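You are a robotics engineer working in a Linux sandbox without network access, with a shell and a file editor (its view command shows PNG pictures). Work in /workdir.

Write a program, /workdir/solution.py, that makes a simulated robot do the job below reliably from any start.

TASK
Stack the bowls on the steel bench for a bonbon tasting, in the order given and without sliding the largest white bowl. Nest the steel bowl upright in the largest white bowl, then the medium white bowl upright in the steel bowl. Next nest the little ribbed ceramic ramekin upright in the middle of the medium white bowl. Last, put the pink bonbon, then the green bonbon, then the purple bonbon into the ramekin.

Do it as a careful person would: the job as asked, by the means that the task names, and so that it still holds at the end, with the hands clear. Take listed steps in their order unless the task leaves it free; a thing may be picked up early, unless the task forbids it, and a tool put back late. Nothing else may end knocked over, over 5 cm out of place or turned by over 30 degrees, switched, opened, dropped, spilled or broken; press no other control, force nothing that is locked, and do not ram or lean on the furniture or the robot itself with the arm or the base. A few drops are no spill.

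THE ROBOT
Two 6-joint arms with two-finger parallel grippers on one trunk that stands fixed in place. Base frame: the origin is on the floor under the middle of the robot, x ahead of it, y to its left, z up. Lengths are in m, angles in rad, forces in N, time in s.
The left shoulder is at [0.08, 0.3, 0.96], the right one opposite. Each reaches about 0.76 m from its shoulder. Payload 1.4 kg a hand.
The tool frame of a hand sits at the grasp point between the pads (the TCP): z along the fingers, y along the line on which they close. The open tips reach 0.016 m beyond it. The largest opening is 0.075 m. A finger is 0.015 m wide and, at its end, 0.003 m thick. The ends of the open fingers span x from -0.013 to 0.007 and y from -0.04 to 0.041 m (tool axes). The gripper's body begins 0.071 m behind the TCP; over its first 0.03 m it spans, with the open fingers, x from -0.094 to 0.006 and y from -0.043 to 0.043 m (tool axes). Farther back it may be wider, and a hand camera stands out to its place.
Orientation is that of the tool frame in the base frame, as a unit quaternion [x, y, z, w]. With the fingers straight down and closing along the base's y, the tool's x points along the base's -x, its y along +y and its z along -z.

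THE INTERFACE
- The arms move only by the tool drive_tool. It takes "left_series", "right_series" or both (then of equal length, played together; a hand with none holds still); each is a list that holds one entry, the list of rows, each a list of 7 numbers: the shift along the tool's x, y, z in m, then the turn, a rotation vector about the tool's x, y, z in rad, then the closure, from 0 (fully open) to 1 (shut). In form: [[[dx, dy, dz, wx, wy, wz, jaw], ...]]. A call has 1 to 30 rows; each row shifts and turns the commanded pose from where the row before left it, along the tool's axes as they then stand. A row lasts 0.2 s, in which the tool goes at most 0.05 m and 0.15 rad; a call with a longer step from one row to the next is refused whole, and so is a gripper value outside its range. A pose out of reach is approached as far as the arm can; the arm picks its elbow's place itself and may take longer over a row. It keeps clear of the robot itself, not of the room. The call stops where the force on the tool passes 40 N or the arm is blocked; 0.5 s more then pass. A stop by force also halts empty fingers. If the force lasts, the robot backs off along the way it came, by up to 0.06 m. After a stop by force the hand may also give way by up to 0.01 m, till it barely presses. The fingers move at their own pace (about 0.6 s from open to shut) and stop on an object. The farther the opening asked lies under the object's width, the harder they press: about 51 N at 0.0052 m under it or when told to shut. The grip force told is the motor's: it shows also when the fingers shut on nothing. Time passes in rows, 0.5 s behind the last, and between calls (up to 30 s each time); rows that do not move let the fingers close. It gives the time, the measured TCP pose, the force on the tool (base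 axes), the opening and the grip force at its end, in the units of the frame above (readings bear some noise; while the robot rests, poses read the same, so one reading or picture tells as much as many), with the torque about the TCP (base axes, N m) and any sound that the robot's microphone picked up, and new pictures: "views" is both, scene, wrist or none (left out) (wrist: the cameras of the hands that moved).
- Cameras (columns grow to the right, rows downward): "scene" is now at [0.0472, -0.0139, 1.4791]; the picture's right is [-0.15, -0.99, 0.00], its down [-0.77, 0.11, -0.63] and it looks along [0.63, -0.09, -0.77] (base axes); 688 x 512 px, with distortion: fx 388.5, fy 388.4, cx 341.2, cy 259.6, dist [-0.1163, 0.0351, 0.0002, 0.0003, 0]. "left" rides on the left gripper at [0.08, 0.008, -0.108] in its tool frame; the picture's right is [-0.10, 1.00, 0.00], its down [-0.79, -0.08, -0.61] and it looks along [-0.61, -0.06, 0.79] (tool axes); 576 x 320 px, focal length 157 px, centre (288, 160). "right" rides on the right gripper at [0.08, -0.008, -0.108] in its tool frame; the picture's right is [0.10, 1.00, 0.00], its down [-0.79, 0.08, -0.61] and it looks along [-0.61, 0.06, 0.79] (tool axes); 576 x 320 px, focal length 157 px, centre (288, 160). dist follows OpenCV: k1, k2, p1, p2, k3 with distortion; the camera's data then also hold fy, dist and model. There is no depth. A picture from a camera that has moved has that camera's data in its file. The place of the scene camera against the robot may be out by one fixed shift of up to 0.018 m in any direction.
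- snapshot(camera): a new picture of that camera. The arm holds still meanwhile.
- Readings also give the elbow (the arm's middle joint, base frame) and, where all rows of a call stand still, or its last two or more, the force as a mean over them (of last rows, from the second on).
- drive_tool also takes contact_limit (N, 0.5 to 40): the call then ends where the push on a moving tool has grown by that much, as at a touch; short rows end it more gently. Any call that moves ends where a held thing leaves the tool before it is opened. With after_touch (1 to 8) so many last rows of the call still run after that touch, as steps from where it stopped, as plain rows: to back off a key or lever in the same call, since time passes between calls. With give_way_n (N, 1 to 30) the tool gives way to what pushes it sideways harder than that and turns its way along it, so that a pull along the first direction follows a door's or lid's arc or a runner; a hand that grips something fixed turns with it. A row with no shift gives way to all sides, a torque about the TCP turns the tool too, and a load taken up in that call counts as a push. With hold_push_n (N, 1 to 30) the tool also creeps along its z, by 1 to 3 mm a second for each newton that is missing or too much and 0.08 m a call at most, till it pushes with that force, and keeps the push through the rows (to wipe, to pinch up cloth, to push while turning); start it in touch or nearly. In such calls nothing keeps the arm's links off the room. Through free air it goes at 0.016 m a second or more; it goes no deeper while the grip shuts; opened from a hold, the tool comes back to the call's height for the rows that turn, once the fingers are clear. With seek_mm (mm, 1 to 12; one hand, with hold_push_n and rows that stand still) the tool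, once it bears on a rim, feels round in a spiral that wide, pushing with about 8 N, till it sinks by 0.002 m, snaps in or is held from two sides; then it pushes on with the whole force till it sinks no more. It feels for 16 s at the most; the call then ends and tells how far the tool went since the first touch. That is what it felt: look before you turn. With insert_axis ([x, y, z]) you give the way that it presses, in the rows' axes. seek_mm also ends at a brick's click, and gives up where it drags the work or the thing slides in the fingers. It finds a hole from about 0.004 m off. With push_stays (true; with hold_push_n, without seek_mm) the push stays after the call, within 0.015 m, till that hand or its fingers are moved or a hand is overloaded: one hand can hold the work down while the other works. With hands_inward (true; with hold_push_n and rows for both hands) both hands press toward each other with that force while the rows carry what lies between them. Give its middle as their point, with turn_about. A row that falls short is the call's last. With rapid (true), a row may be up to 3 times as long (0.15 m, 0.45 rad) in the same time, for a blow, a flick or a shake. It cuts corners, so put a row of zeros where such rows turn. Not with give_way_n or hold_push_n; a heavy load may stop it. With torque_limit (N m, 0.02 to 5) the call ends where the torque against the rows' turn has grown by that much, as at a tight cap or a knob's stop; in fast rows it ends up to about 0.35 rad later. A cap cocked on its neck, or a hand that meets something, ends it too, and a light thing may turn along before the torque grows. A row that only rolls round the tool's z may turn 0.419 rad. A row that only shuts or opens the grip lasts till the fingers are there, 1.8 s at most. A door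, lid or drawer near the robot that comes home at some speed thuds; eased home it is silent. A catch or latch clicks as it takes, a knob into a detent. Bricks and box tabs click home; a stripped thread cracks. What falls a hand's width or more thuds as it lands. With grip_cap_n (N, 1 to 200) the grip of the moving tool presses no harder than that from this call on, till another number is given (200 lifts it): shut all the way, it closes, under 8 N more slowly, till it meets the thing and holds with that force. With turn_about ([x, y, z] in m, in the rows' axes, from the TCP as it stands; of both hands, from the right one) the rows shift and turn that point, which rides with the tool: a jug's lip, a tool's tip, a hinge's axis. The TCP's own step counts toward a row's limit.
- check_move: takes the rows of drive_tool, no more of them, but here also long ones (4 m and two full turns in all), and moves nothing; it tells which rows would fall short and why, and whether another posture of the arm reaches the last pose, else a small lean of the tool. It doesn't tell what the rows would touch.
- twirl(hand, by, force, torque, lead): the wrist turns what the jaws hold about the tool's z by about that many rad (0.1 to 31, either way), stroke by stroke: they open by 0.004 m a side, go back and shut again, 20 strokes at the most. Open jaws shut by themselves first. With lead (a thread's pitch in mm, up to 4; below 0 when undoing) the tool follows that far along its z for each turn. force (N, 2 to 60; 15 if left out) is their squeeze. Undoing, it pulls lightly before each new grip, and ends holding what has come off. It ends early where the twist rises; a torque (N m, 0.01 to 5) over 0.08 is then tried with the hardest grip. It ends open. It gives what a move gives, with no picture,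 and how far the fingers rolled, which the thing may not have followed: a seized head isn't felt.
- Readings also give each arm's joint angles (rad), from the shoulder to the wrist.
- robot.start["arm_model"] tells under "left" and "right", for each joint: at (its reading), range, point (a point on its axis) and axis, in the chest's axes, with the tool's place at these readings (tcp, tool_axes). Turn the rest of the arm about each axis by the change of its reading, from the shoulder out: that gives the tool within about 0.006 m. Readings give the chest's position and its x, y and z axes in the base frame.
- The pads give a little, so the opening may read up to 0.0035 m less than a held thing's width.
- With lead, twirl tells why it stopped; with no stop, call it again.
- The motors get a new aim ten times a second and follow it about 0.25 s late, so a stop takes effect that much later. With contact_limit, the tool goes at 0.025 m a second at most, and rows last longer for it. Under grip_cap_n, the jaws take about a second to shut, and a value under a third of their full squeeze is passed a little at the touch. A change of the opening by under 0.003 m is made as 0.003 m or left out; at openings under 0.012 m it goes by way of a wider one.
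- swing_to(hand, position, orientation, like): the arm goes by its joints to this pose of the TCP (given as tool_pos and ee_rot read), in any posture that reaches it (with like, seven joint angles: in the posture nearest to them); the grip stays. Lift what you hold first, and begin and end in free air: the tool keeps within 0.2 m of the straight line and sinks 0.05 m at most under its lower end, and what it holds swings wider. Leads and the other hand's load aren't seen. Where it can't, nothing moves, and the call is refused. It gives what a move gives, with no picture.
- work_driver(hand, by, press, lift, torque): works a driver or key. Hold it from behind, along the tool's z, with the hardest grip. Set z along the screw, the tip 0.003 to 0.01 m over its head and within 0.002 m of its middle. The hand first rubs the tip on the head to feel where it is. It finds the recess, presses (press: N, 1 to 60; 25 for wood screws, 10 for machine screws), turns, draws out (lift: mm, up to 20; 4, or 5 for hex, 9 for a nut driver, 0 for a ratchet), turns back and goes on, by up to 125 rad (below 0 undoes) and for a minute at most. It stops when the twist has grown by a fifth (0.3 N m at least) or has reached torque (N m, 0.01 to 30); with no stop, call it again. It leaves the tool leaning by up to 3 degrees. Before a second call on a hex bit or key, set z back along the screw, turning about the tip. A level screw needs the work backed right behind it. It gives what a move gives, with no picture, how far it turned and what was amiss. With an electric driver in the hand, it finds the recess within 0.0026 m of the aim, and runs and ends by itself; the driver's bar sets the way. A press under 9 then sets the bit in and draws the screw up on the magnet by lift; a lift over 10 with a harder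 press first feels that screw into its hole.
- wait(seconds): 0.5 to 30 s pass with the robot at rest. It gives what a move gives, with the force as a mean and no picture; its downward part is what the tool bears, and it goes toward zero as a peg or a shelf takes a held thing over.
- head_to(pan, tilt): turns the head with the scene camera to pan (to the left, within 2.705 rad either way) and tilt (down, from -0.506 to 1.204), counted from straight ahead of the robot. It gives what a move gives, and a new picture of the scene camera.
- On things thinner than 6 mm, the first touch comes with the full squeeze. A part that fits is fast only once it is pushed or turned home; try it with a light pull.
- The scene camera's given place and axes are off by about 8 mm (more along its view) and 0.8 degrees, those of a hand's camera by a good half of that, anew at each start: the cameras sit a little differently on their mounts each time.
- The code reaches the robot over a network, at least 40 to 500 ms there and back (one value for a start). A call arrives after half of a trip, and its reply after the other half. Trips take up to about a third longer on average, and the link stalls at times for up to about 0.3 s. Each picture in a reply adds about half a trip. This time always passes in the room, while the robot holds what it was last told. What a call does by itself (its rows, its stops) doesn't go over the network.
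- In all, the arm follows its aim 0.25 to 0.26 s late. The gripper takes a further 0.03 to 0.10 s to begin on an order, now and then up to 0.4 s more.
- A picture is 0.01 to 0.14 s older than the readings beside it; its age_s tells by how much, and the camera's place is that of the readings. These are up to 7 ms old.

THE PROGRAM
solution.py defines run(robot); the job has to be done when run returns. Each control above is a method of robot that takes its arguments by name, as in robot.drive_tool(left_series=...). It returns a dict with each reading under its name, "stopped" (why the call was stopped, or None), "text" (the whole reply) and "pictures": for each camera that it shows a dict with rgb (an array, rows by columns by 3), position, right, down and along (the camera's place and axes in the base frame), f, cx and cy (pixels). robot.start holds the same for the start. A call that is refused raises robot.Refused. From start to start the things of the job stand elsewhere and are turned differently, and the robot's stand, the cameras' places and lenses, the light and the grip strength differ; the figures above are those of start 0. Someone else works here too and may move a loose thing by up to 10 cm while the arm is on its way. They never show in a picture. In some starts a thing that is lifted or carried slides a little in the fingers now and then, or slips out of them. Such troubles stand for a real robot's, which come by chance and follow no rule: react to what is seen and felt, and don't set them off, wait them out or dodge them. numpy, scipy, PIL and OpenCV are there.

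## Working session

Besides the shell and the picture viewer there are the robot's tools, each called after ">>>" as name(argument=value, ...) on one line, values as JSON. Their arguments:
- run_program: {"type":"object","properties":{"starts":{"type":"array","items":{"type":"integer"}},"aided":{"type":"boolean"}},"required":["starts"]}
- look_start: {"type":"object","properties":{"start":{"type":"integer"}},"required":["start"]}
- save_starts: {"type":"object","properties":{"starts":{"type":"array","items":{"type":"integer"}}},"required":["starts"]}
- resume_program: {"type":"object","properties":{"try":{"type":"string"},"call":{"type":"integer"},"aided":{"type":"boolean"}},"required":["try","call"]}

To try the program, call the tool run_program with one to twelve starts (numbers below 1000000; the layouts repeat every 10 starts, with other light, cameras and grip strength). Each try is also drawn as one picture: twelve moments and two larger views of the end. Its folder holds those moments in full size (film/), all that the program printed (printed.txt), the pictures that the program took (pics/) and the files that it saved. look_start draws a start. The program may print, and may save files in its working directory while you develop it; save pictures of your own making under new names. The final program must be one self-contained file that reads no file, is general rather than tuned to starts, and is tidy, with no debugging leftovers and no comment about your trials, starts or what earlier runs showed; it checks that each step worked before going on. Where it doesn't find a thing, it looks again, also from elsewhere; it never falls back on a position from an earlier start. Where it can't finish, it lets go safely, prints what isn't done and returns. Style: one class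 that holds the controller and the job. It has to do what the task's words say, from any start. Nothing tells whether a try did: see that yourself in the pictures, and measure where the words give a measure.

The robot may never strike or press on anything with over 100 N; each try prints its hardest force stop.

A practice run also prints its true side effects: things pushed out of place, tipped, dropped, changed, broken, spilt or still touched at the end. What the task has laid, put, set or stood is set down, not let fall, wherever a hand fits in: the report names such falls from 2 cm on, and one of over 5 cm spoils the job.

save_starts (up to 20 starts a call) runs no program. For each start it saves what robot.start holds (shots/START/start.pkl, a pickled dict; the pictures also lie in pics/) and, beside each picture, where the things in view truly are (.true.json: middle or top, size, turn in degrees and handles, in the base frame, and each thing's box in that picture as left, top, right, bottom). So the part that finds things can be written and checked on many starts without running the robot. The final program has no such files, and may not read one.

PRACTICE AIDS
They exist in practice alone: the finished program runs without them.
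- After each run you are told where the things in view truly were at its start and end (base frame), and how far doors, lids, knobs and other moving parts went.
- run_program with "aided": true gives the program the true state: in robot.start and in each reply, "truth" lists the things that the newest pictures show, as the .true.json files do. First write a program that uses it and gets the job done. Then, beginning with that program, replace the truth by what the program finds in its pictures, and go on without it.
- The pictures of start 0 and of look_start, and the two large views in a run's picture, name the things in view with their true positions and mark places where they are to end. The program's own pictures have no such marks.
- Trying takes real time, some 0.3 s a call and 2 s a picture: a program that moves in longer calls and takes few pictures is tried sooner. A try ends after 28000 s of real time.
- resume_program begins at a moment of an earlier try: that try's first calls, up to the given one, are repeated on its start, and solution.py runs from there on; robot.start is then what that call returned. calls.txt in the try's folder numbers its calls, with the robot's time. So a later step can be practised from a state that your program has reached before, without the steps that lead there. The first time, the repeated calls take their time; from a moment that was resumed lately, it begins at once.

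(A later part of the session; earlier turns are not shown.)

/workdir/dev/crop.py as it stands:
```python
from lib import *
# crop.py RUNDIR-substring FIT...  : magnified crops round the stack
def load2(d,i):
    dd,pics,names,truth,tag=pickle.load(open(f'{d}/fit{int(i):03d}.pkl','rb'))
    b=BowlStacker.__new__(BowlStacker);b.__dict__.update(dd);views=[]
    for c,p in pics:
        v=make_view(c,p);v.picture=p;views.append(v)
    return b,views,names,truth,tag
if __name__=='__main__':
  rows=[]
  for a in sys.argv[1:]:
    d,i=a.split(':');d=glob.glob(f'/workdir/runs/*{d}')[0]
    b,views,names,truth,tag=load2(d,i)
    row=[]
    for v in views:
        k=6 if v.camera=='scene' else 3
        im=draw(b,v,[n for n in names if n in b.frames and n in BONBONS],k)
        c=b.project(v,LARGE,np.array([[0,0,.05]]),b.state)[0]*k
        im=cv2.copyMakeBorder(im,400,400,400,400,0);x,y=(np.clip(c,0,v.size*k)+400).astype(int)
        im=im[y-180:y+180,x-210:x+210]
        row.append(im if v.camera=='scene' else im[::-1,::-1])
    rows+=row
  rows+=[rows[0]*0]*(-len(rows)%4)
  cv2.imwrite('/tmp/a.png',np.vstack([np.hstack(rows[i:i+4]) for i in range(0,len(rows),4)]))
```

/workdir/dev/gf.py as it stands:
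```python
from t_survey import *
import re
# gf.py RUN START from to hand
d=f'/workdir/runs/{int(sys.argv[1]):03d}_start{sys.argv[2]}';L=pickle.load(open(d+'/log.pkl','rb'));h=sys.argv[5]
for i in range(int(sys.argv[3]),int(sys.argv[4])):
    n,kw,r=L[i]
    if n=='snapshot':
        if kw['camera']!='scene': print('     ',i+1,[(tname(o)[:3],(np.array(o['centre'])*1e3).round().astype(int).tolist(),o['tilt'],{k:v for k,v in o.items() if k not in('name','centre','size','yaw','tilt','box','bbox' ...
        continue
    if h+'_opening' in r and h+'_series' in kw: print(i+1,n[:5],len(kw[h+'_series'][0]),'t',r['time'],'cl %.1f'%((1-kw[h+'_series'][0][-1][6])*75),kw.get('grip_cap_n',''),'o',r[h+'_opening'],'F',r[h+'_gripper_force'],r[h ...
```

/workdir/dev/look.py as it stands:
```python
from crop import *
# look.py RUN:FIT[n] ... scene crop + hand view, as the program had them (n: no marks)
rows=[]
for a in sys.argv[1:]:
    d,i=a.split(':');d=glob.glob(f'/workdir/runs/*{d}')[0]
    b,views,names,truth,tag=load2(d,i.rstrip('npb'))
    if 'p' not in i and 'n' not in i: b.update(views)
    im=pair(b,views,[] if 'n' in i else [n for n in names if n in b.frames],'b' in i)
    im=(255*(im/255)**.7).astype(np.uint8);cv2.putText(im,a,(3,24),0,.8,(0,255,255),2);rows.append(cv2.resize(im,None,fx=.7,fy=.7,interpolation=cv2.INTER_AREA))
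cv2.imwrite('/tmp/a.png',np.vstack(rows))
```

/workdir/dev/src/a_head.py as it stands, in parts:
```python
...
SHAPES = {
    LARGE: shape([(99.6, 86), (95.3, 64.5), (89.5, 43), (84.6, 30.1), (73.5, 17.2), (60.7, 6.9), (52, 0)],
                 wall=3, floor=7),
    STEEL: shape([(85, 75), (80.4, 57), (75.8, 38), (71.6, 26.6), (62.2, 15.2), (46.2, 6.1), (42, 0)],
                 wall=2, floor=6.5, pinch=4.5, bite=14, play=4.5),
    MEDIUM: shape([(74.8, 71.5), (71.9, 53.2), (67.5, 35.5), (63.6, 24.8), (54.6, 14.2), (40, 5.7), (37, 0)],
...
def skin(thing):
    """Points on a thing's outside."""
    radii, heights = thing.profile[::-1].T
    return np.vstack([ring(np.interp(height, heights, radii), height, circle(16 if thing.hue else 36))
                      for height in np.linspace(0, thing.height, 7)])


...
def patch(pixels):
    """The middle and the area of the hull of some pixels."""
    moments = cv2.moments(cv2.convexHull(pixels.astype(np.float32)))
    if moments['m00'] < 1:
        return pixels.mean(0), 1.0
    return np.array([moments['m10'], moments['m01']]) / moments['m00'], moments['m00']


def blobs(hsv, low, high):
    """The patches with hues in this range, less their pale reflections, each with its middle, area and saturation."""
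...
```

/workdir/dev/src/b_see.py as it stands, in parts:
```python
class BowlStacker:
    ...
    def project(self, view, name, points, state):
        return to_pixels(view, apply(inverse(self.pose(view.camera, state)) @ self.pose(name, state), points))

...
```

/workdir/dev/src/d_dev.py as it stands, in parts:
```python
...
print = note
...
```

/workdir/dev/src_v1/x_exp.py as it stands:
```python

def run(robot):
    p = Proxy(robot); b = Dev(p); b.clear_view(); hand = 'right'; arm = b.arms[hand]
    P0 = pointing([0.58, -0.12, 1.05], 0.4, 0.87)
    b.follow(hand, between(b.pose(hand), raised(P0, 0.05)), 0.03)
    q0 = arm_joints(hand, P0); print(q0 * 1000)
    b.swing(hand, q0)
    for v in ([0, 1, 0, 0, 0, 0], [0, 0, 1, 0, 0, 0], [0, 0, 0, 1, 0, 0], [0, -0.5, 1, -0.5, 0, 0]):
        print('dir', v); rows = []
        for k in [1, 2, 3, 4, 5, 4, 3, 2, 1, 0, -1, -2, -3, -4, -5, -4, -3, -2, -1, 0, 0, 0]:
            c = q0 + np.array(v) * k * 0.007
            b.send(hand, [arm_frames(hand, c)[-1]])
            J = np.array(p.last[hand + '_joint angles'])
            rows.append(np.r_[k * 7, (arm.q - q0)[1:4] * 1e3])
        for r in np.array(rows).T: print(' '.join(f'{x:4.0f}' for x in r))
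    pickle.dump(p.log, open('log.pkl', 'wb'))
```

```bash
cd /workdir/dev; cat src/x_exp.py src/x_exp2.py; ls ../runs | cut -c1-3 | uniq -c | tail -12 | tr '\n' ' '; ls ../runs/022_start0 | head -20; python gf.py 23 3 152 166 right
```

```text
class Exp(Dev):
    def update(s, views, hands=()): return BowlStacker.update(s, views, hands)
    def fit(s, views, names):
        r = super().fit(views, [n for n in names if n not in BOWLS[1:] or not s.only])
        for n in s.known(names): r.setdefault(n, SimpleNamespace(cameras=set(), missed=False, gone=False, support=0, weight=0))
        return r
    only = False
    def grip_at(s, hand, name, pitch):
        for p in np.radians(np.arange(pitch, 66, 3)):
            cos, sin = np.cos(p), np.sin(p)
            x, z = -sin * Z - cos * Y, -cos * Z + sin * Y
            g = from_axes(x, np.cross(z, x), z, 3 * MM * Z) @ rigid(shift=-CORNER)
            c, g = s.rate_takes(hand, s.pose(name), g[None], 0.046)
            if c[0] < 1.9 or np.isfinite(c[0]) and p > 0.8: return g[0], np.degrees(p)
        raise RuntimeError('no grip')
    def trial(s, hand, name, pitch, e, to):
        arm = s.arms[hand]; s.tag = name
        g0, pitch = s.grip_at(hand, name, pitch)
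        ahead = unit(g0[:3, 2] * [1, 1, 0]); g = rigid(shift=e * MM * ahead) @ g0
        s.set_jaws(hand, 0.044)
        s.travel(hand, backed_off(s.pose(name) @ g, 0.07)); s.look(hand, name)
        s.move(hand, backed_off(s.pose(name) @ g, 0.03), 1, 0.015); s.look(hand, name)
        s.touch_down(hand, s.pose(name) @ g); s.look(hand, name)
        def rel():
            c = apply(s.pose(hand), CORNER[None])[0] - s.place_of(name)
            return np.array([c @ ahead, c @ np.cross(Z, ahead), c[2]]) * 1e3
        def st(): return f" {arm.opening * 1e3:.1f}/{arm.squeeze:.1f}"
        r0 = rel(); t0 = s.robot.truth[name]
        o = ''; pr = ''
        def ladder(*mm):
            r = s.robot.drive_tool(left_series=[[[0] * 6 + [1 - m / 75] for m in mm]], views='none'); s.read(r); arm.closure = 1 - mm[-1] / 75
            if r['stopped']: s.swing(hand, arm.q + arm.bias)
            return f" {mm[-1]:.1f}:{arm.opening * 1e3:.1f}/{arm.squeeze:.1f}" + '!' * bool(r['stopped'])
        pr += ladder(40.5, 37)
        for a in np.arange(30.1, 25.2, -0.8):
            pr += ladder(a + 3.5, a)
            if arm.squeeze > 3: break
        note('PROBES', pr); o = st()
        s.send(hand, [arm.command] * 3); o += st(); r1 = rel(); t1 = t2 = t3 = s.robot.truth[name]
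        here = s.pose(hand); lost = 0
        try:
            if arm.squeeze > 1.5:
                s.move(hand, raised(here, 0.012), 0); o += st(); t2 = t3 = s.robot.truth[name]
                if t2['centre'][2] > t0['centre'][2] + .004:
                    up = raised(here, 0.016); side = np.cross(Z, ahead); w = [rigid(shift=side * k) @ up for k in (.012, -.012, .012, -.012, 0)]
                    s.follow(hand, w, 0.025, 0); o += st(); s.read(s.robot.wait(seconds=1)); o += st(); s.send(hand, [arm.command]); t3 = s.robot.truth[name]
        except RuntimeError: lost = 1
        mv = lambda t: (np.array(t['centre']) - t0['centre']) * 1e3
        note(f'TRIAL {name[:3]} {hand[0]} pitch {pitch:.0f} e {e} to {to} rel {r0[0]:.1f} {r0[1]:.1f} {r0[2]:.1f} d {r1[0]-r0[0]:.1f} {r1[1]-r0[1]:.1f} {r1[2]-r0[2]:.1f} mv {mv(t1) @ ahead:.0f} lift {mv(t2)[2]:.0f} {mv(t3)[2]:.0f} tilt {t0["tilt"]} {t3["tilt"]} lost {lost} o{o}')
        b = arm.bias.copy(); s.move(hand, here, 0); arm.bias = b
        s.set_jaws(hand, 0.044)
        s.move(hand, backed_off(s.pose(hand), 0.05), 0, 0.02)
        s.doubt(name, 0, np.array([0.006, 0.006, 0]))
    def work(s):
        s.clear_view(); s.survey()
        T = s.robot.truth; k = [(.594,-.348),(.711,-.399),(.687,-.357),(.675,-.392),(.625,-.5),(.582,-.401),(.677,-.273),(.707,-.208),(.722,-.327),(.648,-.429)]
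        k = int(np.argmin(np.linalg.norm(np.array(k) - T[STEEL]['centre'][:2], axis=1))); rnd = np.random.default_rng(k + 100)
        s.calibrate('left'); s.only = True
        for i in range(12):
            name = GREEN if i % 6 > 2 else PURPLE
            try:
                if name not in s.frames: s.withdraw(); s.survey()
                if name not in s.frames or s.place_of(name)[0] < 0.505: continue
                s.trial('left', name, [23, 32, 38][rnd.integers(3)] + 6 * (name == GREEN), [-4, -2.7, -1.4][(i + k) % 3] - 1.8 * (name == GREEN), 25.3)
            except (RuntimeError, s.robot.Refused) as e:
                note('ERR', e); s.attempt(lambda: s.set_jaws('left', 0.044)); s.attempt(lambda: s.move('left', backed_off(s.pose('left'), 0.05), 0))
        s.withdraw()
Dev = Exp

class Exp(Dev):
    out = ''
    def update(s, views, hands=()): return BowlStacker.update(s, views, hands)
    def set_jaws(s, hand, opening, **o):
        arm = s.arms[hand]
        try: BowlStacker.set_jaws(s, hand, opening, **o)
        except RuntimeError: s.out += '!'
        if o.get('grip_cap_n') == 2 and (arm.squeeze > 0.9 or abs(arm.opening - opening) > .001): s.out += f' {opening * 1e3:.0f}:{arm.opening * 1e3:.1f}/{arm.squeeze:.1f}'
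    def series(s, hand, name, count, pitch):
        arm = s.arms[hand]; s.tag = name
        for p in np.radians(np.arange(pitch, 66, 3)):
            cos, sin = np.cos(p), np.sin(p); x, z = -sin * Z - cos * Y, -cos * Z + sin * Y
            g = from_axes(x, np.cross(z, x), z, 3 * MM * Z - (2.7 if name == PURPLE else 4.3) * MM * Y) @ rigid(shift=-CORNER)
            c, g = s.rate_takes(hand, s.pose(name), g[None], 0.046); g = g[0]
            if c[0] < 1.9 or np.isfinite(c[0]) and p > 0.8: break
        s.set_jaws(hand, 0.046, grip_cap_n=200); s.close_in(hand, name, g)
        a = unit(g[:3, 2] * [1, 1, 0]); m = (s.place_of(hand) - (s.pose(name) @ g)[:3, 3]) * 1e3
        s.out = f'{m @ a:.1f} {m[2]:.1f} ['; t0 = s.robot.truth[name]
        for k in range(count):
            if k: s.set_jaws(hand, 0.037); s.out += ' |'
            s.pinch(hand, 0.0245)
            if arm.squeeze < 2: break
        here = s.pose(hand); t3 = s.robot.truth[name]
        if arm.squeeze > 2:
            try:
                up = raised(here, 0.016); side = np.cross(Z, a)
                s.follow(hand, [up] + [rigid(shift=side * k) @ up for k in (.012, -.012, .012, -.012, 0)], 0.025, 0)
            except RuntimeError: s.out += ' STOP'
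            t3 = s.robot.truth[name]; s.out += f' ] {arm.opening * 1e3:.1f}/{arm.squeeze:.1f}'
            s.attempt(lambda: s.move(hand, here, 0))
        mv = (np.array(t3['centre']) - t0['centre']) * 1e3
        note('SER', name[:3], f'{np.degrees(p):.0f}', s.out, f'mv {mv @ a:.0f} {mv[2]:.0f}')
        s.set_jaws(hand, 0.044); s.move(hand, backed_off(s.pose(hand), 0.05), 0, 0.02); s.doubt(name, 0, np.array([0.006, 0.006, 0]))
    def work(s):
        s.clear_view(); s.survey()
        for hand, name, n in ('right', PINK, 3), ('left', GREEN, 4), ('left', PURPLE, 4):
            for i in range(n):
                try:
                    if not s.arms[hand].calibrated: s.calibrate(hand)
                    if name not in s.frames: s.withdraw(); s.survey()
                    if name not in s.frames or s.place_of(name)[0] < 0.505: continue
                    s.series(hand, name, 5, (26, 32)[i % 2] if name == PURPLE else (32, 41)[i % 2])
                except (RuntimeError, s.robot.Refused) as e:
                    note('ERR', e); s.attempt(lambda: s.set_jaws(hand, 0.044)); s.attempt(s.withdraw)
        s.withdraw()
Dev = Exp
      2 012      10 013       8 014       7 015       1 016       6 017       1 018       3 019       4 020       3 021       3 022      10 023       153 [('pin', [601, -262, 907], 0, {'foot_top_z': [0.9, 0.915]}), ('gre', [599, 286, 912], 0, {'foot_top_z': [0.9, 0.924]}), ('pur', [518, 139, 909], 0, {'foot_top_z': [0.9, 0.919]})]
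154 drive 1 t 203.2 cl 31.0 2 o 0.0309 F 0.3 [0.5921, -0.2688, 0.9287] [-2.2, -0.5, 1.7] 
155 drive 1 t 204.2 cl 36.0  o 0.036 F 0.1 [0.5913, -0.2682, 0.9286] [-0.3, -1.1, 1.7] 
156 drive 1 t 205.2 cl 30.0 2 o 0.03 F 0.0 [0.5916, -0.2687, 0.9289] [4.7, -0.8, 1.7] 
157 drive 1 t 206.2 cl 35.0  o 0.0351 F 0.1 [0.5921, -0.2687, 0.9287] [1.3, -0.8, 2.0] 
158 drive 1 t 207.4 cl 29.0 2 o 0.0291 F 1.4 [0.5921, -0.2686, 0.9288] [2.9, -0.9, 3.3] 
159 drive 1 t 208.5 cl 34.0  o 0.0342 F 0.0 [0.5923, -0.2689, 0.9287] [-0.3, -0.3, 1.1] 
160 drive 1 t 209.5 cl 28.0 2 o 0.0285 F 2.0 [0.5918, -0.2683, 0.9285] [-2.7, 0.3, 0.9] 
161 drive 1 t 210.3 cl 33.0  o 0.0327 F 0.0 [0.5922, -0.2687, 0.9287] [1.0, -1.4, 2.5] 
162 drive 1 t 211.3 cl 27.0 2 o 0.0288 F 1.1 [0.5919, -0.2687, 0.9286] [0.7, -0.4, 1.4] 
163 drive 1 t 212.6 cl 32.0  o 0.0318 F 0.0 [0.592, -0.2689, 0.9286] [-2.0, -0.4, 0.8] 
164 drive 1 t 213.4 cl 26.0 2 o 0.0273 F 11.3 [0.5919, -0.269, 0.9283] [-6.2, 1.6, 1.6] 
165 drive 3 t 214.9 cl 26.0  o 0.0261 F 0.2 [0.591, -0.269, 0.9414] [1.4, -0.5, 0.8] stopped in row 3 (right hand): the held thing left the tool; the commanded pose is now the measured onels: cannot access '../runs/022_start0': No such file or directory
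```

```bash
cd /workdir/dev; python look.py 023_start5:43 023_start5:44 023_start6:31
```

```text
(no output)
```

View /tmp/a.png

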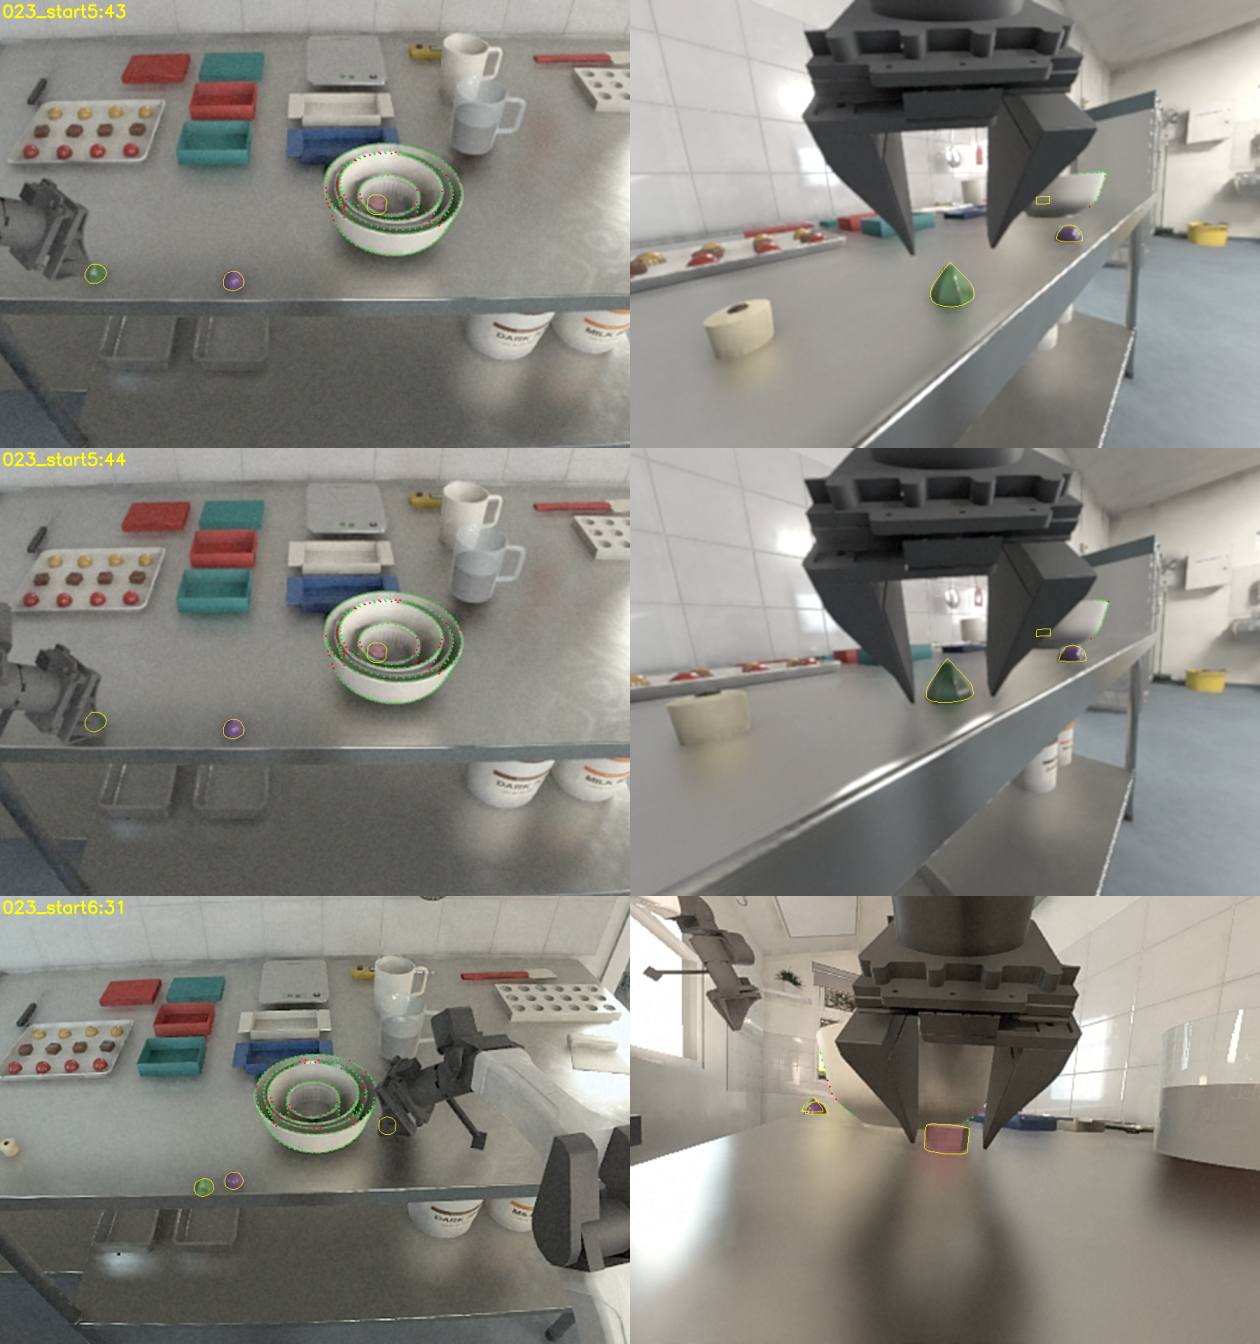

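```bash
cd /workdir/runs; ls -d 02[0-2]*; grep -h SER 022*/dev.txt | cut -c1-330
```

```text
020_start21
020_start22
020_start23
020_start29
021_start22
021_start23
021_start29
022_start22
022_start23
022_start29
SER pin 32 2.1 0.2 [ 31:40.3/1.8 28:28.1/2.9 | 31:30.0/0.0 29:28.4/1.8 28:28.1/2.8 | 31:30.0/0.0 28:27.7/3.0 | 31:29.7/0.1 28:28.1/1.3 27:27.7/2.3 | 31:29.7/0.2 28:28.1/1.3 27:27.7/3.1 ] 27.7/2.5 mv 1 13
SER pin 41 0.3 0.5 [ 28:27.1/2.2 27:26.7/2.7 | 27:27.4/1.5 26:26.7/2.7 | 31:29.7/0.1 27:27.1/1.7 26:26.7/3.6 | 27:27.1/2.2 26:26.7/3.0 | 27:27.1/1.8 26:26.7/3.0 ] 26.7/2.8 mv 0 16
SER pin 32 0.9 1.0 [ 31:29.4/0.2 28:27.7/2.4 | 30:28.7/0.1 29:28.1/1.4 28:28.1/1.0 27:27.4/1.8 26:27.1/2.4 | 27:27.4/1.6 26:27.1/2.3 | 30:29.4/1.0! 27:27.1/1.7 26:26.1/5.4 | 31:30.0/0.2 28:27.4/1.1 27:26.7/2.6 ] 26.7/2.5 mv 1 15
SER gre 32 -0.9 0.1 [ 31:34.7/2.3 28:26.4/5.4 | 31:29.4/0.0 28:27.7/1.5 27:26.7/4.4 | 30:28.7/0.1 27:27.7/2.5 | 28:27.1/2.3 | 28:27.4/1.9 27:27.1/3.2 STOP ] 27.1/2.9 mv 1 8
SER gre 41 2.0 -0.3 [! 28:26.4/8.9 | 28:28.4/13.4 | 28:27.4/8.7 | 28:27.4/2.9 | 29:28.1/1.6 28:27.7/3.9 ] 27.7/2.9 mv 2 14
SER gre 32 -1.0 0.2 [ 30:28.7/0.1 28:27.4/2.0! 27:27.1/2.7 | 31:30.0/0.1 28:27.4/2.1 27:27.1/2.9 | 31:30.0/0.0 28:27.4/1.7 27:26.7/3.0 | 31:29.7/0.0 30:28.7/0.1 28:27.1/1.4 27:27.4/1.7 26:26.1/4.0 | 27:26.7/2.0 26:25.7/4.8 ] 25.7/4.4 mv 3 17
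SER gre 41 0.4 -0.6 [ 31:38.3/1.6 30:28.4/0.0 28:27.1/2.8 | 31:30.0/0.0 28:27.4/1.0 27:27.1/3.0 | 31:29.7/0.1 30:28.7/0.0 28:27.1/2.1 27:26.7/3.4 | 31:29.7/0.1 30:28.7/0.1 28:27.1/1.6 27:26.7/3.1 | 30:28.7/0.0 29:27.7/0.9 28:27.1/2.3 ] 27.1/1.9 mv 0 18
SER pur 26 1.2 1.2 [ 31:29.4/0.6 28:26.4/4.6 | 28:28.1/1.8 27:27.1/4.4 | 31:29.7/0.1 30:28.7/0.1 27:27.7/2.8 | 31:29.7/0.1 29:28.7/1.0 28:27.4/3.0 | 28:27.1/3.6 ] 27.1/3.4 mv 4 23
SER pur 32 1.1 0.5 [! 27:27.1/2.8 | 31:30.0/0.0 27:26.7/3.3 | 26:25.4/2.3 | 26:25.7/1.5 25:24.4/4.6 | 25:25.1/2.5 STOP ] 25.1/2.7 mv 0 2
SER pur 26 1.0 1.3 [ 31:29.0/0.3 29:28.4/1.8 28:28.7/1.2 27:27.4/3.0 |! 28:28.1/1.9 27:27.4/2.0 26:27.1/3.6 | 29:28.4/1.0 28:27.7/2.6 | 30:28.7/0.0 29:28.1/1.4 28:27.4/3.0 | 30:28.7/0.0 29:28.1/1.0 28:27.4/2.3 ] 27.4/2.3 mv 3 19
SER pur 32 -0.5 0.4 [ 31:29.4/0.2 27:27.7/1.7 26:26.7/4.0 | 31:29.7/0.1 28:28.1/1.0 27:26.7/3.8 | 27:27.7/1.9 26:26.4/5.0 | 28:27.1/3.3 | 28:27.7/1.6 27:26.7/4.2 ] 26.7/3.9 mv 3 20
SER pin 32 0.7 -1.3 [ 28:28.0/1.4! 27:27.2/4.8 | 31:30.0/0.1 28:27.6/2.5 | 30:28.8/0.6 29:28.0/1.1 28:27.6/2.7 | 31:29.6/0.0 30:28.8/0.4 29:28.0/1.9 28:27.6/2.6 | 31:29.6/0.0 28:27.2/4.2 ] 27.2/4.2 mv -1 13
SER pin 41 1.1 -1.2 [ 31:29.2/0.0 28:28.0/1.7 27:27.6/2.7 | 31:29.6/0.1 30:28.8/0.2 28:28.0/2.3 | 29:28.4/1.2 28:28.0/2.3 | 28:28.0/2.4 | 28:28.0/2.8 ] 28.0/2.3 mv -2 11
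SER pin 32 0.2 -0.8 [ 31:28.8/0.0 28:27.2/1.6 27:26.8/3.0 | 28:27.2/2.4 | 27:27.2/1.4 26:26.4/4.5 |! 27:25.6/6.9 | 31:29.6/0.0 30:28.8/0.1 28:27.2/1.1 27:26.8/3.8 ] 26.8/3.2 mv -2 18
SER gre 32 -0.3 -0.7 [ 31:30.0/0.1 28:28.8/2.2 27:27.6/4.0 | 29:28.8/1.0 28:28.4/2.4 | 29:28.8/1.2 28:28.4/2.0 27:28.0/3.3 | 30:33.2/1.2 28:28.4/1.6 27:27.2/4.6 | 28:26.4/5.9 ] 26.4/5.3 mv 2 12
SER gre 41 0.1 -1.3 [ 29:29.2/1.4 28:28.8/2.7 | 30:29.2/2.5 | 28:28.0/2.8 |! 28:28.0/2.5 | 31:30.0/0.1 28:28.4/1.9 27:26.8/1.8 26:25.2/1.1 25:24.8/3.0 ] 24.8/2.4 mv 7 13
SER gre 32 1.9 -0.4 [ 30:28.8/0.0 27:27.2/2.9 | 27:27.2/2.0 26:26.8/2.5 | 28:28.0/1.1 27:27.2/2.1 26:26.8/3.0 | 28:27.6/1.6! 27:27.2/2.3 | 27:27.6/1.7 26:26.4/5.1 ] 26.4/4.9 mv 2 16
SER gre 41 -0.5 -0.9 [ 29:29.2/2.0 28:28.4/2.4 | 31:29.6/0.0 29:28.8/1.5 28:28.4/3.2 | 28:28.0/2.9 | 28:28.4/2.0 27:27.6/2.3 | 27:27.2/2.0 26:26.4/1.8 25:25.6/2.7 ] 25.6/2.4 mv 8 16
SER pur 26 -0.7 1.7 [ 31:40.4/2.2 30:36.4/1.6 29:28.0/4.6 | 30:28.8/0.5 29:28.0/1.8 28:27.6/3.2 | 31:29.6/0.1 30:28.8/0.8 29:28.0/2.0 28:27.6/3.5 | 30:28.8/0.5 29:28.0/2.1 28:28.0/3.8 | 30:28.8/0.3 28:27.6/3.4 ] 27.6/3.4 mv 0 14
SER pur 32 0.0 0.7 [ 28:27.2/2.9 | 28:28.0/1.0 27:27.6/2.3 | 28:28.4/1.4 27:27.2/4.0 | 28:28.0/1.8 27:27.2/2.7 | 26:25.6/2.0 25:24.8/2.3 ] 24.4/0.0 mv -6 0
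SER pur 26 -0.1 1.9 [ 29:28.8/1.3 28:28.0/4.7 | 28:27.6/3.4 | 29:28.0/3.0 | 29:28.4/1.6 28:28.0/3.5 |! 28:28.0/3.8 ] 28.0/3.9 mv 0 17
SER pin 32 2.4 1.2 [ 29:29.3/1.9 28:28.8/3.1 |! 29:29.0/1.4 28:28.5/2.4 | 29:28.8/1.6 28:28.3/2.6 | 28:28.5/2.0 27:28.0/3.5 | 29:28.5/1.2 28:27.2/13.5 STOP ] 26.5/9.0 mv 0 1
SER pin 41 0.2 1.3 [! 27:27.0/2.2! 26:26.0/4.4 | 31:30.0/0.1 27:26.7/2.7 | 31:29.7/0.1 30:28.8/0.3 29:27.8/0.3 28:27.0/1.4 27:27.2/1.1 26:26.7/2.2 25:26.0/5.7 | 31:30.0/0.1 28:27.2/1.3 27:26.7/2.5 | 31:29.7/0.0 30:28.8/0.2 29:27.8/0.4 27:27.0/1.4 26:26.0/4.6 STOP ] 26.0/5.7 mv -0 9
SER pin 32 1.5 1.0 [ 31:29.0/0.0 28:28.0/1.5 27:27.2/3.0 | 27:27.5/1.4 26:26.7/10.7 | 28:26.7/0.0 mv 1 0
SER gre 47 0.4 -0.6 [ 28:28.5/2.0 27:27.5/4.9 | 27:27.0/10.5 | 30:28.8/0.8 28:27.8/3.8 | 30:29.0/1.0 29:28.3/2.0 28:28.0/3.7 | 31:30.0/0.0 30:29.0/1.1 29:28.5/2.6 ] 28.5/2.1 mv -0 14
SER gre 47 0.9 -0.8 [ 31:29.5/0.5 28:28.0/3.7 | 28:28.5/2.3 | 28:28.8/1.5 27:27.5/4.6 | 29:28.8/1.0 28:28.3/2.3 | 28:28.5/1.6 27:27.5/5.4 ] 27.5/4.9 mv -0 14
SER gre 47 1.9 -0.5 [ 29:28.3/2.9 | 29:28.5/1.7 28:27.5/3.7 | 29:28.8/2.3 | 29:29.0/1.4 28:28.5/2.6 | 29:27.2/3.4 ] 27.2/0.0 mv -0 0
SER gre 47 -0.1 -0.4 [ 29:29.3/1.9 28:29.0/2.5 | 29:29.5/1.7 28:29.0/3.3 | 29:29.5/1.9 28:29.0/3.5 | 29:29.3/2.0 28:28.8/2.9 | 29:29.3/2.4 STOP ] 29.0/1.4 mv -3 2
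SER pur 26 0.5 1.5 [ 31:29.5/2.3 | 28:28.8/1.8 27:27.2/4.0 | 28:27.8/2.6 | 31:29.7/0.0 29:28.3/1.8 28:27.8/2.8 | 31:29.7/0.1 29:28.3/2.3 ] 28.3/1.8 mv 2 17
SER pur 32 0.3 0.6 [ 31:29.3/0.0 29:28.5/1.0 28:23.8/26.0 | 31:29.5/0.0 30:28.5/0.1 29:27.5/0.0 28:26.5/0.2 25:24.0/2.8 | 31:30.0/0.1 mv 1 0
SER pur 26 0.8 1.5 [ 31:29.0/0.1 27:27.0/1.0 26:25.7/4.1 | 30:28.8/0.1 29:27.8/0.1 28:26.7/0.5 27:26.0/1.9 25:25.7/2.3 | 31:29.7/0.0 30:28.8/0.1 29:27.8/0.1 27:26.2/1.0 26:26.5/1.5 25:25.3/4.4 | 27:26.5/1.1 26:26.0/2.2 25:25.0/5.6 | 27:26.2/1.3 26:26.0/2.6 ] 25.7/2.2 mv -1 17
SER pur 32 0.3 0.4 [ 26:25.5/3.2 | 26:26.0/2.3 | 31:30.0/0.0 27:26.2/1.3 26:26.2/1.3 25:25.0/4.2 | 26:25.3/14.7 | 31:29.7/0.1 30:28.8/0.1 28:26.7/0.2 27:25.7/0.0 26:24.8/0.1 mv 0 0
```

```bash
cd /workdir/dev; cat crop.py | head -50; cat > bl.py <<'EOF'
from crop import *
# bl.py RUN:FIT ... : the patches of the tagged bonbon in each view against the expected one
for a in sys.argv[1:]:
    d,i=a.split(':');d=glob.glob(f'/workdir/runs/*{d}')[0]
    b,views,names,truth,tag=load2(d,i)
    for v in views:
        pts=skin(SHAPES[tag]);px=b.project(v,tag,pts,b.state);m,ar=patch(px)
        if not (0<m[0]<v.size[0] and 0<m[1]<v.size[1]): continue
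        x,y=m.astype(int);h=v.hsv[y-4:y+5,x-4:x+5].reshape(-1,3)
        print(a,tag,v.camera,'exp',m.round(),round(ar),'hsv',np.percentile(h,[10,50,90],axis=0).round(2).tolist(),[(o.middle.round().tolist(),round(o.area),round(float(o.saturation),2)) for o in blobs(v.hsv,*SHAPES[tag].hue) if np.linalg.norm(o.middle-m)<60])
EOF
python bl.py 023_start5:43 023_start5:44 023_start6:30 023_start6:31 023_start6:36 023_start0:45 023_start0:46
```

```text
from lib import *
# crop.py RUNDIR-substring FIT...  : magnified crops round the stack
def load2(d,i):
    dd,pics,names,truth,tag=pickle.load(open(f'{d}/fit{int(i):03d}.pkl','rb'))
    b=BowlStacker.__new__(BowlStacker);b.__dict__.update(dd);views=[]
    for c,p in pics:
        v=make_view(c,p);v.picture=p;views.append(v)
    return b,views,names,truth,tag
if __name__=='__main__':
  rows=[]
  for a in sys.argv[1:]:
    d,i=a.split(':');d=glob.glob(f'/workdir/runs/*{d}')[0]
    b,views,names,truth,tag=load2(d,i)
    row=[]
    for v in views:
        k=6 if v.camera=='scene' else 3
        im=draw(b,v,[n for n in names if n in b.frames and n in BONBONS],k)
        c=b.project(v,LARGE,np.array([[0,0,.05]]),b.state)[0]*k
        im=cv2.copyMakeBorder(im,400,400,400,400,0);x,y=(np.clip(c,0,v.size*k)+400).astype(int)
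        im=im[y-180:y+180,x-210:x+210]
        row.append(im if v.camera=='scene' else im[::-1,::-1])
    rows+=row
  rows+=[rows[0]*0]*(-len(rows)%4)
  cv2.imwrite('/tmp/a.png',np.vstack([np.hstack(rows[i:i+4]) for i in range(0,len(rows),4)]))
023_start5:43 green bonbon scene exp [189. 313.] 162 hsv [[109.33, 0.17, 0.26], [113.95, 0.31, 0.33], [132.23, 0.42, 0.46]] [([189.0, 313.0], 119, 0.31)]
023_start5:43 green bonbon left camera exp [284. 116.] 655 hsv [[109.21, 0.24, 0.31], [116.19, 0.32, 0.35], [122.17, 0.37, 0.42]] [([283.0, 113.0], 558, 0.33)]
023_start5:44 green bonbon scene exp [189. 313.] 162 hsv [[112.69, 0.01, 0.21], [208.97, 0.03, 0.23], [282.98, 0.1, 0.25]] []
023_start5:44 green bonbon left camera exp [284. 151.] 676 hsv [[102.82, 0.14, 0.15], [129.34, 0.24, 0.19], [142.86, 0.38, 0.23]] [([278.0, 140.0], 61, 0.25), ([287.0, 157.0], 145, 0.33)]
023_start6:30 pink bonbon scene exp [392. 272.] 124 hsv [[2.86, 0.1, 0.14], [352.25, 0.31, 0.27], [357.62, 0.38, 0.38]] [([391.0, 273.0], 104, 0.3)]
023_start6:30 pink bonbon right camera exp [287. 117.] 656 hsv [[352.35, 0.39, 0.48], [353.07, 0.4, 0.51], [353.72, 0.41, 0.53]] [([289.0, 112.0], 895, 0.33)]
023_start6:31 pink bonbon scene exp [392. 273.] 124 hsv [[17.09, 0.02, 0.09], [43.01, 0.06, 0.12], [329.78, 0.1, 0.13]] []
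023_start6:31 pink bonbon right camera exp [287. 145.] 618 hsv [[351.27, 0.38, 0.37], [352.32, 0.4, 0.39], [353.86, 0.41, 0.4]] [([289.0, 139.0], 928, 0.32)]
023_start6:36 pink bonbon scene exp [392. 273.] 124 hsv [[17.01, 0.03, 0.11], [55.54, 0.07, 0.13], [110.36, 0.12, 0.15]] []
023_start6:36 pink bonbon right camera exp [287. 145.] 616 hsv [[352.4, 0.4, 0.32], [353.3, 0.41, 0.33], [354.65, 0.42, 0.34]] [([288.0, 140.0], 894, 0.34)]Traceback (most recent call last):
  File "/workdir/dev/bl.py", line 7, in <module>
    pts=skin(SHAPES[tag]);px=b.project(v,tag,pts,b.state);m,ar=patch(px)
                             ~~~~~~~~~^^^^^^^^^^^^^^^^^^^
  File "<string>", line 559, in project
  File "<string>", line 491, in pose
KeyError: 'green bonbon'
```

```bash
cd /workdir/runs; for d in 020* 021*; do echo $d; grep -h -A1 PROBES $d/dev.txt | grep -v '^--' | sed -e 's/pitch//; s/ rel.*mv/ mv/; s/PROBES *//' | paste - - | cut -c1-250 | awk 'NR<=12'; done 2>/dev/null | head -70
```

```text
020_start21
37.0:36.5/0.1 30.1:29.9/0.2 29.3:29.0/1.4 28.5:29.6/0.0 27.7:27.0/2.1 26.9:27.3/1.0 26.1:24.6/1.8 25.3:26.4/0.1	TRIAL pur l  32 e -2.7 to 25.3 mv 9 lift 0 0 tilt 0 0 lost 0 o 26.4/0.1 26.4/0.0
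37.0:37.4/0.0 30.1:30.7/0.1 29.3:29.6/0.0 28.5:28.4/0.0 27.7:27.3/0.2 26.9:27.3/0.0 26.1:26.4/1.0 25.3:25.5/0.1	TRIAL pur l  38 e -1.4 to 25.3 mv 4 lift 0 0 tilt 0 0 lost 0 o 25.5/0.1 25.5/0.1
37.0:37.4/0.1 30.1:29.9/0.2 29.3:29.6/0.0 28.5:28.7/0.0 27.7:27.8/1.1 26.9:27.0/2.4 26.1:26.1/0.0 25.3:25.2/0.6	TRIAL pur l  38 e -4.0 to 25.3 mv 3 lift 0 0 tilt 0 0 lost 0 o 25.2/0.6 25.2/0.4
37.0:37.1/0.0 30.1:29.6/0.0 29.3:29.6/0.2 28.5:28.4/0.7 27.7:27.8/1.5 26.9:27.3/3.1	[112   129s]     move l to [549.6 143.9 927.9] miss [-0.3 -0.1  0.3] 0.1deg lean 0 calls 1 bias [ 0  2 -1  1  0  0]
37.0:37.4/0.6 30.1:29.6/0.0 29.3:29.6/0.6 28.5:28.4/0.1 27.7:27.3/0.1 26.9:26.4/0.1 26.1:26.4/0.1 25.3:25.5/0.4	TRIAL gre l  29 e -3.2 to 25.3 mv -4 lift 0 0 tilt 0 0 lost 0 o 25.5/0.4 25.5/0.3
37.0:36.8/0.0 30.1:29.9/0.1 29.3:29.3/0.1 28.5:28.4/0.9 27.7:27.8/2.4 26.9:27.3/3.5	[164   184s]     move l to [540.8 144.9 926.3] miss [-0.6 -0.1 -5.5] 0.5deg lean 0 calls 1 bias [ 1 -5  4 -5 -1  2]
37.0:37.1/0.1 30.1:29.6/0.0 29.3:29.6/0.0 28.5:28.4/0.1 27.7:27.5/1.2 26.9:25.8/4.2	[193   215s]     move l to [621.5 121.7 929.1] miss [ 1.0 -1.2  1.9] 0.3deg lean 0 calls 1 bias [ 3  0 -5  1  4  3]
37.0:36.8/0.1 30.1:29.9/0.1 29.3:29.3/0.1 28.5:28.1/0.4 27.7:27.3/1.4 26.9:25.8/5.6	[222   244s]     move l to [623.5 117.8 928.4] miss [ 1.1  0.1 -3.2] 0.1deg lean 0 calls 1 bias [ 2 -3  2 -4  3  2]
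37.0:37.4/0.1 30.1:30.4/0.0 29.3:29.3/0.1 28.5:28.4/0.0 27.7:27.5/1.3 26.9:27.0/2.6! 26.1:26.1/0.9 25.3:25.5/1.9	[254   279s]     move l to [619.3 116.3 929.9] miss [ 1.0 -0.9 -1.6] 0.2deg lean 0 calls 1 bias [ 2  2 -6  2  5  0]
37.0:36.8/0.1 30.1:29.9/1.1 29.3:29.0/0.1 28.5:27.0/5.8	[279   306s]     move l to [543.2 141.1 928.4] miss [-0.4  0.2 -0.8] 0.2deg lean 0 calls 1 bias [ 1 -1 -4 -1 -2  0]
37.0:37.4/0.4 30.1:30.4/0.1 29.3:29.3/0.0 28.5:28.4/0.3 27.7:27.8/1.9 26.9:26.1/7.1	[307   336s]     move l to [543.2 141.1 927.3] miss [-2.1  0.4 -4.9] 0.5deg lean 0 calls 1 bias [-1 -1 -8  3 -3  0]
37.0:37.1/0.0 30.1:29.6/0.0 29.3:29.6/0.3 28.5:28.7/0.1 27.7:27.8/1.3 26.9:27.3/2.5 26.1:26.7/4.3	[335   366s]     move l to [539.3 144.3 926.3] miss [-0.4 -0.4 -1.1] 0.4deg lean 0 calls 1 bias [-2  1  0 -2 -2 -2]
020_start22
37.0:37.0/0.0 30.1:30.4/0.1 29.3:29.0/0.8 28.5:26.7/2.4 27.7:26.7/6.7!	[ 44    73s]     move l to [583.4  72.8 933.7] miss [0.3 0.7 1.5] 0.3deg lean 0 calls 1 bias [  1   4 -14   8   0  -3]
37.0:36.6/0.1 30.1:30.4/0.0 29.3:29.7/0.0 28.5:28.7/0.1 27.7:28.1/1.6 26.9:25.1/7.9	TRIAL pur l  35 e -2.7 to 25.3 mv 1 lift 0 0 tilt 0 0 lost 0 o 25.1/7.9 28.1/0.1
37.0:37.0/0.2 30.1:29.7/0.3 29.3:29.7/0.0 28.5:28.4/0.8 27.7:27.7/1.9 26.9:27.4/3.2	[ 95   146s]     move l to [516.3 190.4 929.4] miss [-1.2  0.5 -3.8] 0.8deg lean 0 calls 1 bias [ 2 -2 -1 -5  5  4]
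37.0:37.3/0.0 30.1:30.4/0.3 29.3:29.0/0.2 28.5:28.4/1.1 27.7:27.7/2.0 26.9:27.1/2.8 26.1:26.7/3.3	[125   184s]     move l to [516.5 190.4 929.1] miss [ 0.1 -0.7  2.4] 0.1deg lean 0 calls 1 bias [ 0  0  4 -5  0 -1]
37.0:38.0/4.1 30.1:30.0/0.2 29.3:29.0/0.4 28.5:28.4/1.3 27.7:27.7/1.7 26.9:27.4/2.9 26.1:26.1/7.8!	[156   224s]     move l to [514.2 190.4 929.0] miss [-0.5  0.1 -1.3] 0.3deg lean 0 calls 1 bias [ 2 -3  0 -4  3  0]
37.0:37.3/0.1 30.1:29.7/0.0 29.3:29.7/0.4 28.5:28.7/0.0 27.7:28.1/0.0 26.9:27.4/0.1 26.1:26.1/0.1 25.3:25.4/1.4	[187   265s]     move l to [585.7  66.5 929.2] miss [-1.1  0.1  0.5] 0.1deg lean 0 calls 1 bias [ 1  1 -1 -3  0  4]
37.0:36.3/0.0 30.1:30.4/0.1 29.3:29.4/0.1 28.5:28.4/0.1 27.7:27.4/0.1 26.9:27.4/0.1 26.1:26.1/0.3 25.3:25.4/1.5	TRIAL pur l  38 e -4.0 to 25.3 mv 0 lift 0 0 tilt 1 1 lost 0 o 25.4/1.5 25.4/1.3
37.0:37.0/0.1 30.1:30.7/0.0 29.3:29.4/0.3 28.5:28.4/0.1 27.7:27.4/0.0 26.9:26.4/0.6 26.1:26.4/0.2 25.3:25.4/0.9	TRIAL pur l  38 e -2.7 to 25.3 mv -0 lift 0 0 tilt 1 0 lost 0 o 25.4/0.9 25.4/0.9
37.0:37.6/1.3 30.1:29.7/0.2 29.3:29.7/0.2 28.5:28.7/0.7 27.7:27.7/0.0 26.9:26.4/0.1 26.1:26.4/0.1 25.3:25.4/0.7	TRIAL gre l  44 e -3.2 to 25.3 mv 0 lift 0 0 tilt 0 0 lost 0 o 25.4/0.7 25.4/0.2
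37.0:37.3/0.0 30.1:30.4/0.5 29.3:29.4/0.0 28.5:28.4/0.1 27.7:27.4/0.1 26.9:26.7/0.4 26.1:25.7/0.2 25.3:25.4/0.6	TRIAL gre l  38 e -5.8 to 25.3 mv 0 lift 0 0 tilt 0 0 lost 0 o 25.4/0.6 25.4/0.1
37.0:37.6/0.1 30.1:30.7/0.4 29.3:29.4/0.2 28.5:28.4/0.3 27.7:28.1/0.1 26.9:26.7/0.1 26.1:25.7/0.1 25.3:25.7/0.0	TRIAL gre l  38 e -4.5 to 25.3 mv -1 lift 0 0 tilt 0 0 lost 0 o 25.7/0.0 25.7/0.2
020_start23
37.0:37.2/0.3 30.1:30.4/0.1 29.3:29.6/0.5 28.5:28.4/0.0 27.7:27.2/0.0 26.9:27.2/0.1 26.1:25.6/0.1 25.3:25.6/0.1	TRIAL gre l  38 e -5.8 to 25.3 mv 14 lift 0 0 tilt 0 0 lost 0 o 25.6/0.1 25.6/0.0
37.0:36.8/0.0 30.1:29.6/0.1 29.3:29.6/0.4 28.5:28.8/0.6 27.7:28.0/1.4 26.9:27.2/3.3	[ 60    73s]     move l to [593.5 284.0 931.1] miss [-0.4 -0.4 -3.1] 0.4deg lean 0 calls 1 bias [ 2 -3 -2  0  2  0]
37.0:37.2/0.2 30.1:29.6/0.0 29.3:29.6/0.0 28.5:28.8/0.2 27.7:27.2/0.4 26.9:26.8/0.1 26.1:26.0/0.1 25.3:24.8/0.5	TRIAL gre l  29 e -3.2 to 25.3 mv -2 lift 0 0 tilt 0 0 lost 0 o 24.8/0.5 24.8/0.1
37.0:37.2/0.7 30.1:30.0/0.2 29.3:29.2/1.1 28.5:28.0/0.3 27.7:28.0/0.7 26.9:27.2/0.6 26.1:25.6/0.3 25.3:25.6/0.0	TRIAL pur l  23 e -4.0 to 25.3 mv -3 lift 0 0 tilt 0 0 lost 0 o 25.6/0.0 25.6/0.4
37.0:36.8/0.0 30.1:29.6/0.0 29.3:29.6/0.0 28.5:28.8/1.2 27.7:28.0/1.7 26.9:26.4/5.0!	[141   161s]     move l to [504.2 153.6 928.8] miss [-0.5  0.3 -2.1] 0.7deg lean 0 calls 1 bias [ 2  0 -6  3 -3 -1]
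37.0:36.8/0.2 30.1:31.2/3.0 29.3:31.2/2.2 28.5:28.0/1.1 27.7:28.0/0.2 26.9:27.2/0.2 26.1:26.4/0.0 25.3:25.2/0.0	TRIAL pur l  23 e -1.4 to 25.3 mv -9 lift 0 0 tilt 0 0 lost 0 o 25.2/0.0 25.2/0.0
37.0:37.2/0.2 30.1:30.4/0.4 29.3:28.8/0.1 28.5:28.8/0.0 27.7:27.6/0.1 26.9:27.2/1.2 26.1:26.4/2.7 25.3:24.8/0.0!	TRIAL gre l  38 e -5.8 to 25.3 mv 1 lift 0 0 tilt 0 0 lost 0 o 24.8/0.0 24.8/0.0
37.0:36.8/0.3 30.1:30.0/0.3 29.3:29.2/0.4 28.5:28.0/0.6 27.7:27.6/0.1 26.9:27.2/0.6 26.1:26.4/0.1 25.3:24.8/0.0	TRIAL gre l  44 e -4.5 to 25.3 mv 1 lift 0 0 tilt 0 0 lost 0 o 24.8/0.0 24.8/0.0
37.0:36.8/0.5 30.1:29.6/0.1 29.3:29.6/0.1 28.5:28.8/0.1 27.7:27.6/0.1 26.9:26.4/0.2 26.1:26.0/0.1 25.3:25.2/0.0	TRIAL gre l  38 e -3.2 to 25.3 mv -0 lift 0 0 tilt 0 0 lost 0 o 25.2/0.0 25.2/0.2
020_start29
37.0:37.0/0.8 30.1:30.0/0.2 29.3:29.0/0.1 28.5:28.8/0.0 27.7:28.0/0.4 26.9:27.0/3.5!	[ 33    47s]     move l to [511.6  83.0 929.2] miss [ 1.0 -0.2  1.2] 0.3deg lean 0 calls 1 bias [-1 -3  3 -1  3  2]
37.0:37.0/0.1 30.1:30.0/0.0 29.3:29.0/0.0 28.5:29.0/0.2 27.7:28.0/0.6 26.9:27.0/2.9 26.1:26.7/3.2	[ 62    88s]     move l to [507.3  81.3 929.2] miss [-1.6  0.6 -1.9] 0.3deg lean 0 calls 1 bias [ 0 -7  0 -4  2  2]
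37.0:37.0/0.1 30.1:30.2/0.1 29.3:29.5/1.7 28.5:29.0/2.5 27.7:27.0/4.0!	[ 90   124s]     move l to [507.5  74.1 931.2] miss [-0.1  0.4 -4.1] 0.0deg lean 0 calls 1 bias [ 1 -2 -8  3  3  2]
37.0:37.5/0.0 30.1:30.5/0.1 29.3:29.5/0.0 28.5:28.8/1.7 27.7:28.3/2.7 26.9:26.7/0.1! 26.1:26.0/0.2 25.3:25.5/0.1	TRIAL gre l  47 e -5.8 to 25.3 mv 0 lift 0 0 tilt 0 0 lost 0 o 25.5/0.1 25.5/0.1
37.0:37.0/0.0 30.1:29.7/0.2 29.3:28.8/0.0 28.5:28.8/0.0 27.7:27.8/0.1 26.9:26.5/0.1 26.1:26.5/0.0 25.3:25.5/0.0	TRIAL gre l  47 e -4.5 to 25.3 mv 0 lift 0 0 tilt 0 0 lost 0 o 25.5/0.0 25.5/0.2
37.0:36.7/0.1 30.1:30.0/0.1 29.3:29.0/0.0 28.5:28.0/0.1 27.7:27.8/0.6 26.9:26.7/0.0 26.1:25.7/0.3 25.3:25.7/0.1	TRIAL gre l  50 e -3.2 to 25.3 mv 0 lift 0 0 tilt 0 0 lost 0 o 25.7/0.1 25.5/0.1
37.0:36.5/0.1 30.1:30.0/0.1 29.3:29.0/1.1 28.5:28.5/2.0 27.7:28.0/3.1	[193   250s]     move l to [506.5  75.5 930.3] miss [ 0.8  0.3 -2.9] 0.0deg lean 0 calls 1 bias [ 1 -2 -3  1  2  5]
37.0:37.0/0.2 30.1:30.0/0.2 29.3:29.5/2.1 28.5:29.0/3.0 27.7:28.0/0.8 26.9:25.7/9.6!	[223   286s]     move l to [508.9  70.6 931.5] miss [ 0.6 -0.3  0.5] 0.3deg lean 0 calls 1 bias [ 0 -2 -7  4 -1  2]
37.0:36.5/0.0 30.1:29.5/0.0 29.3:29.3/0.1 28.5:28.5/0.2 27.7:26.5/5.4	[250   320s]     move l to [508.6  67.2 931.0] miss [ 0.1  0.0 -1.8] 0.1deg lean 0 calls 1 bias [ 0 -2 -1  0  0  2]
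37.0:36.5/0.0 30.1:30.5/0.1 29.3:29.5/0.2 28.5:28.5/0.6 27.7:27.5/0.2 26.9:26.5/0.2 26.1:26.5/0.1 25.3:25.3/0.8	TRIAL gre l  50 e -5.8 to 25.3 mv -0 lift 0 0 tilt 0 0 lost 0 o 25.3/0.8 25.3/0.6
37.0:36.5/0.0 30.1:30.5/0.1 29.3:29.5/0.0 28.5:28.5/0.0 27.7:27.5/0.7 26.9:26.5/0.0 26.1:26.5/0.1 25.3:25.5/0.1	TRIAL gre l  50 e -4.5 to 25.3 mv 0 lift 0 0 tilt 0 0 lost 0 o 25.5/0.1 25.5/0.0
37.0:37.0/0.0 30.1:30.0/0.4 29.3:29.0/0.4 28.5:28.3/0.3 27.7:28.0/0.0 26.9:27.2/0.0 26.1:26.2/0.1 25.3:25.3/0.1	TRIAL gre l  47 e -3.2 to 25.3 mv 1 lift 0 0 tilt 0 0 lost 0 o 25.3/0.1 25.3/0.3
021_start22
021_start23
021_start29
```

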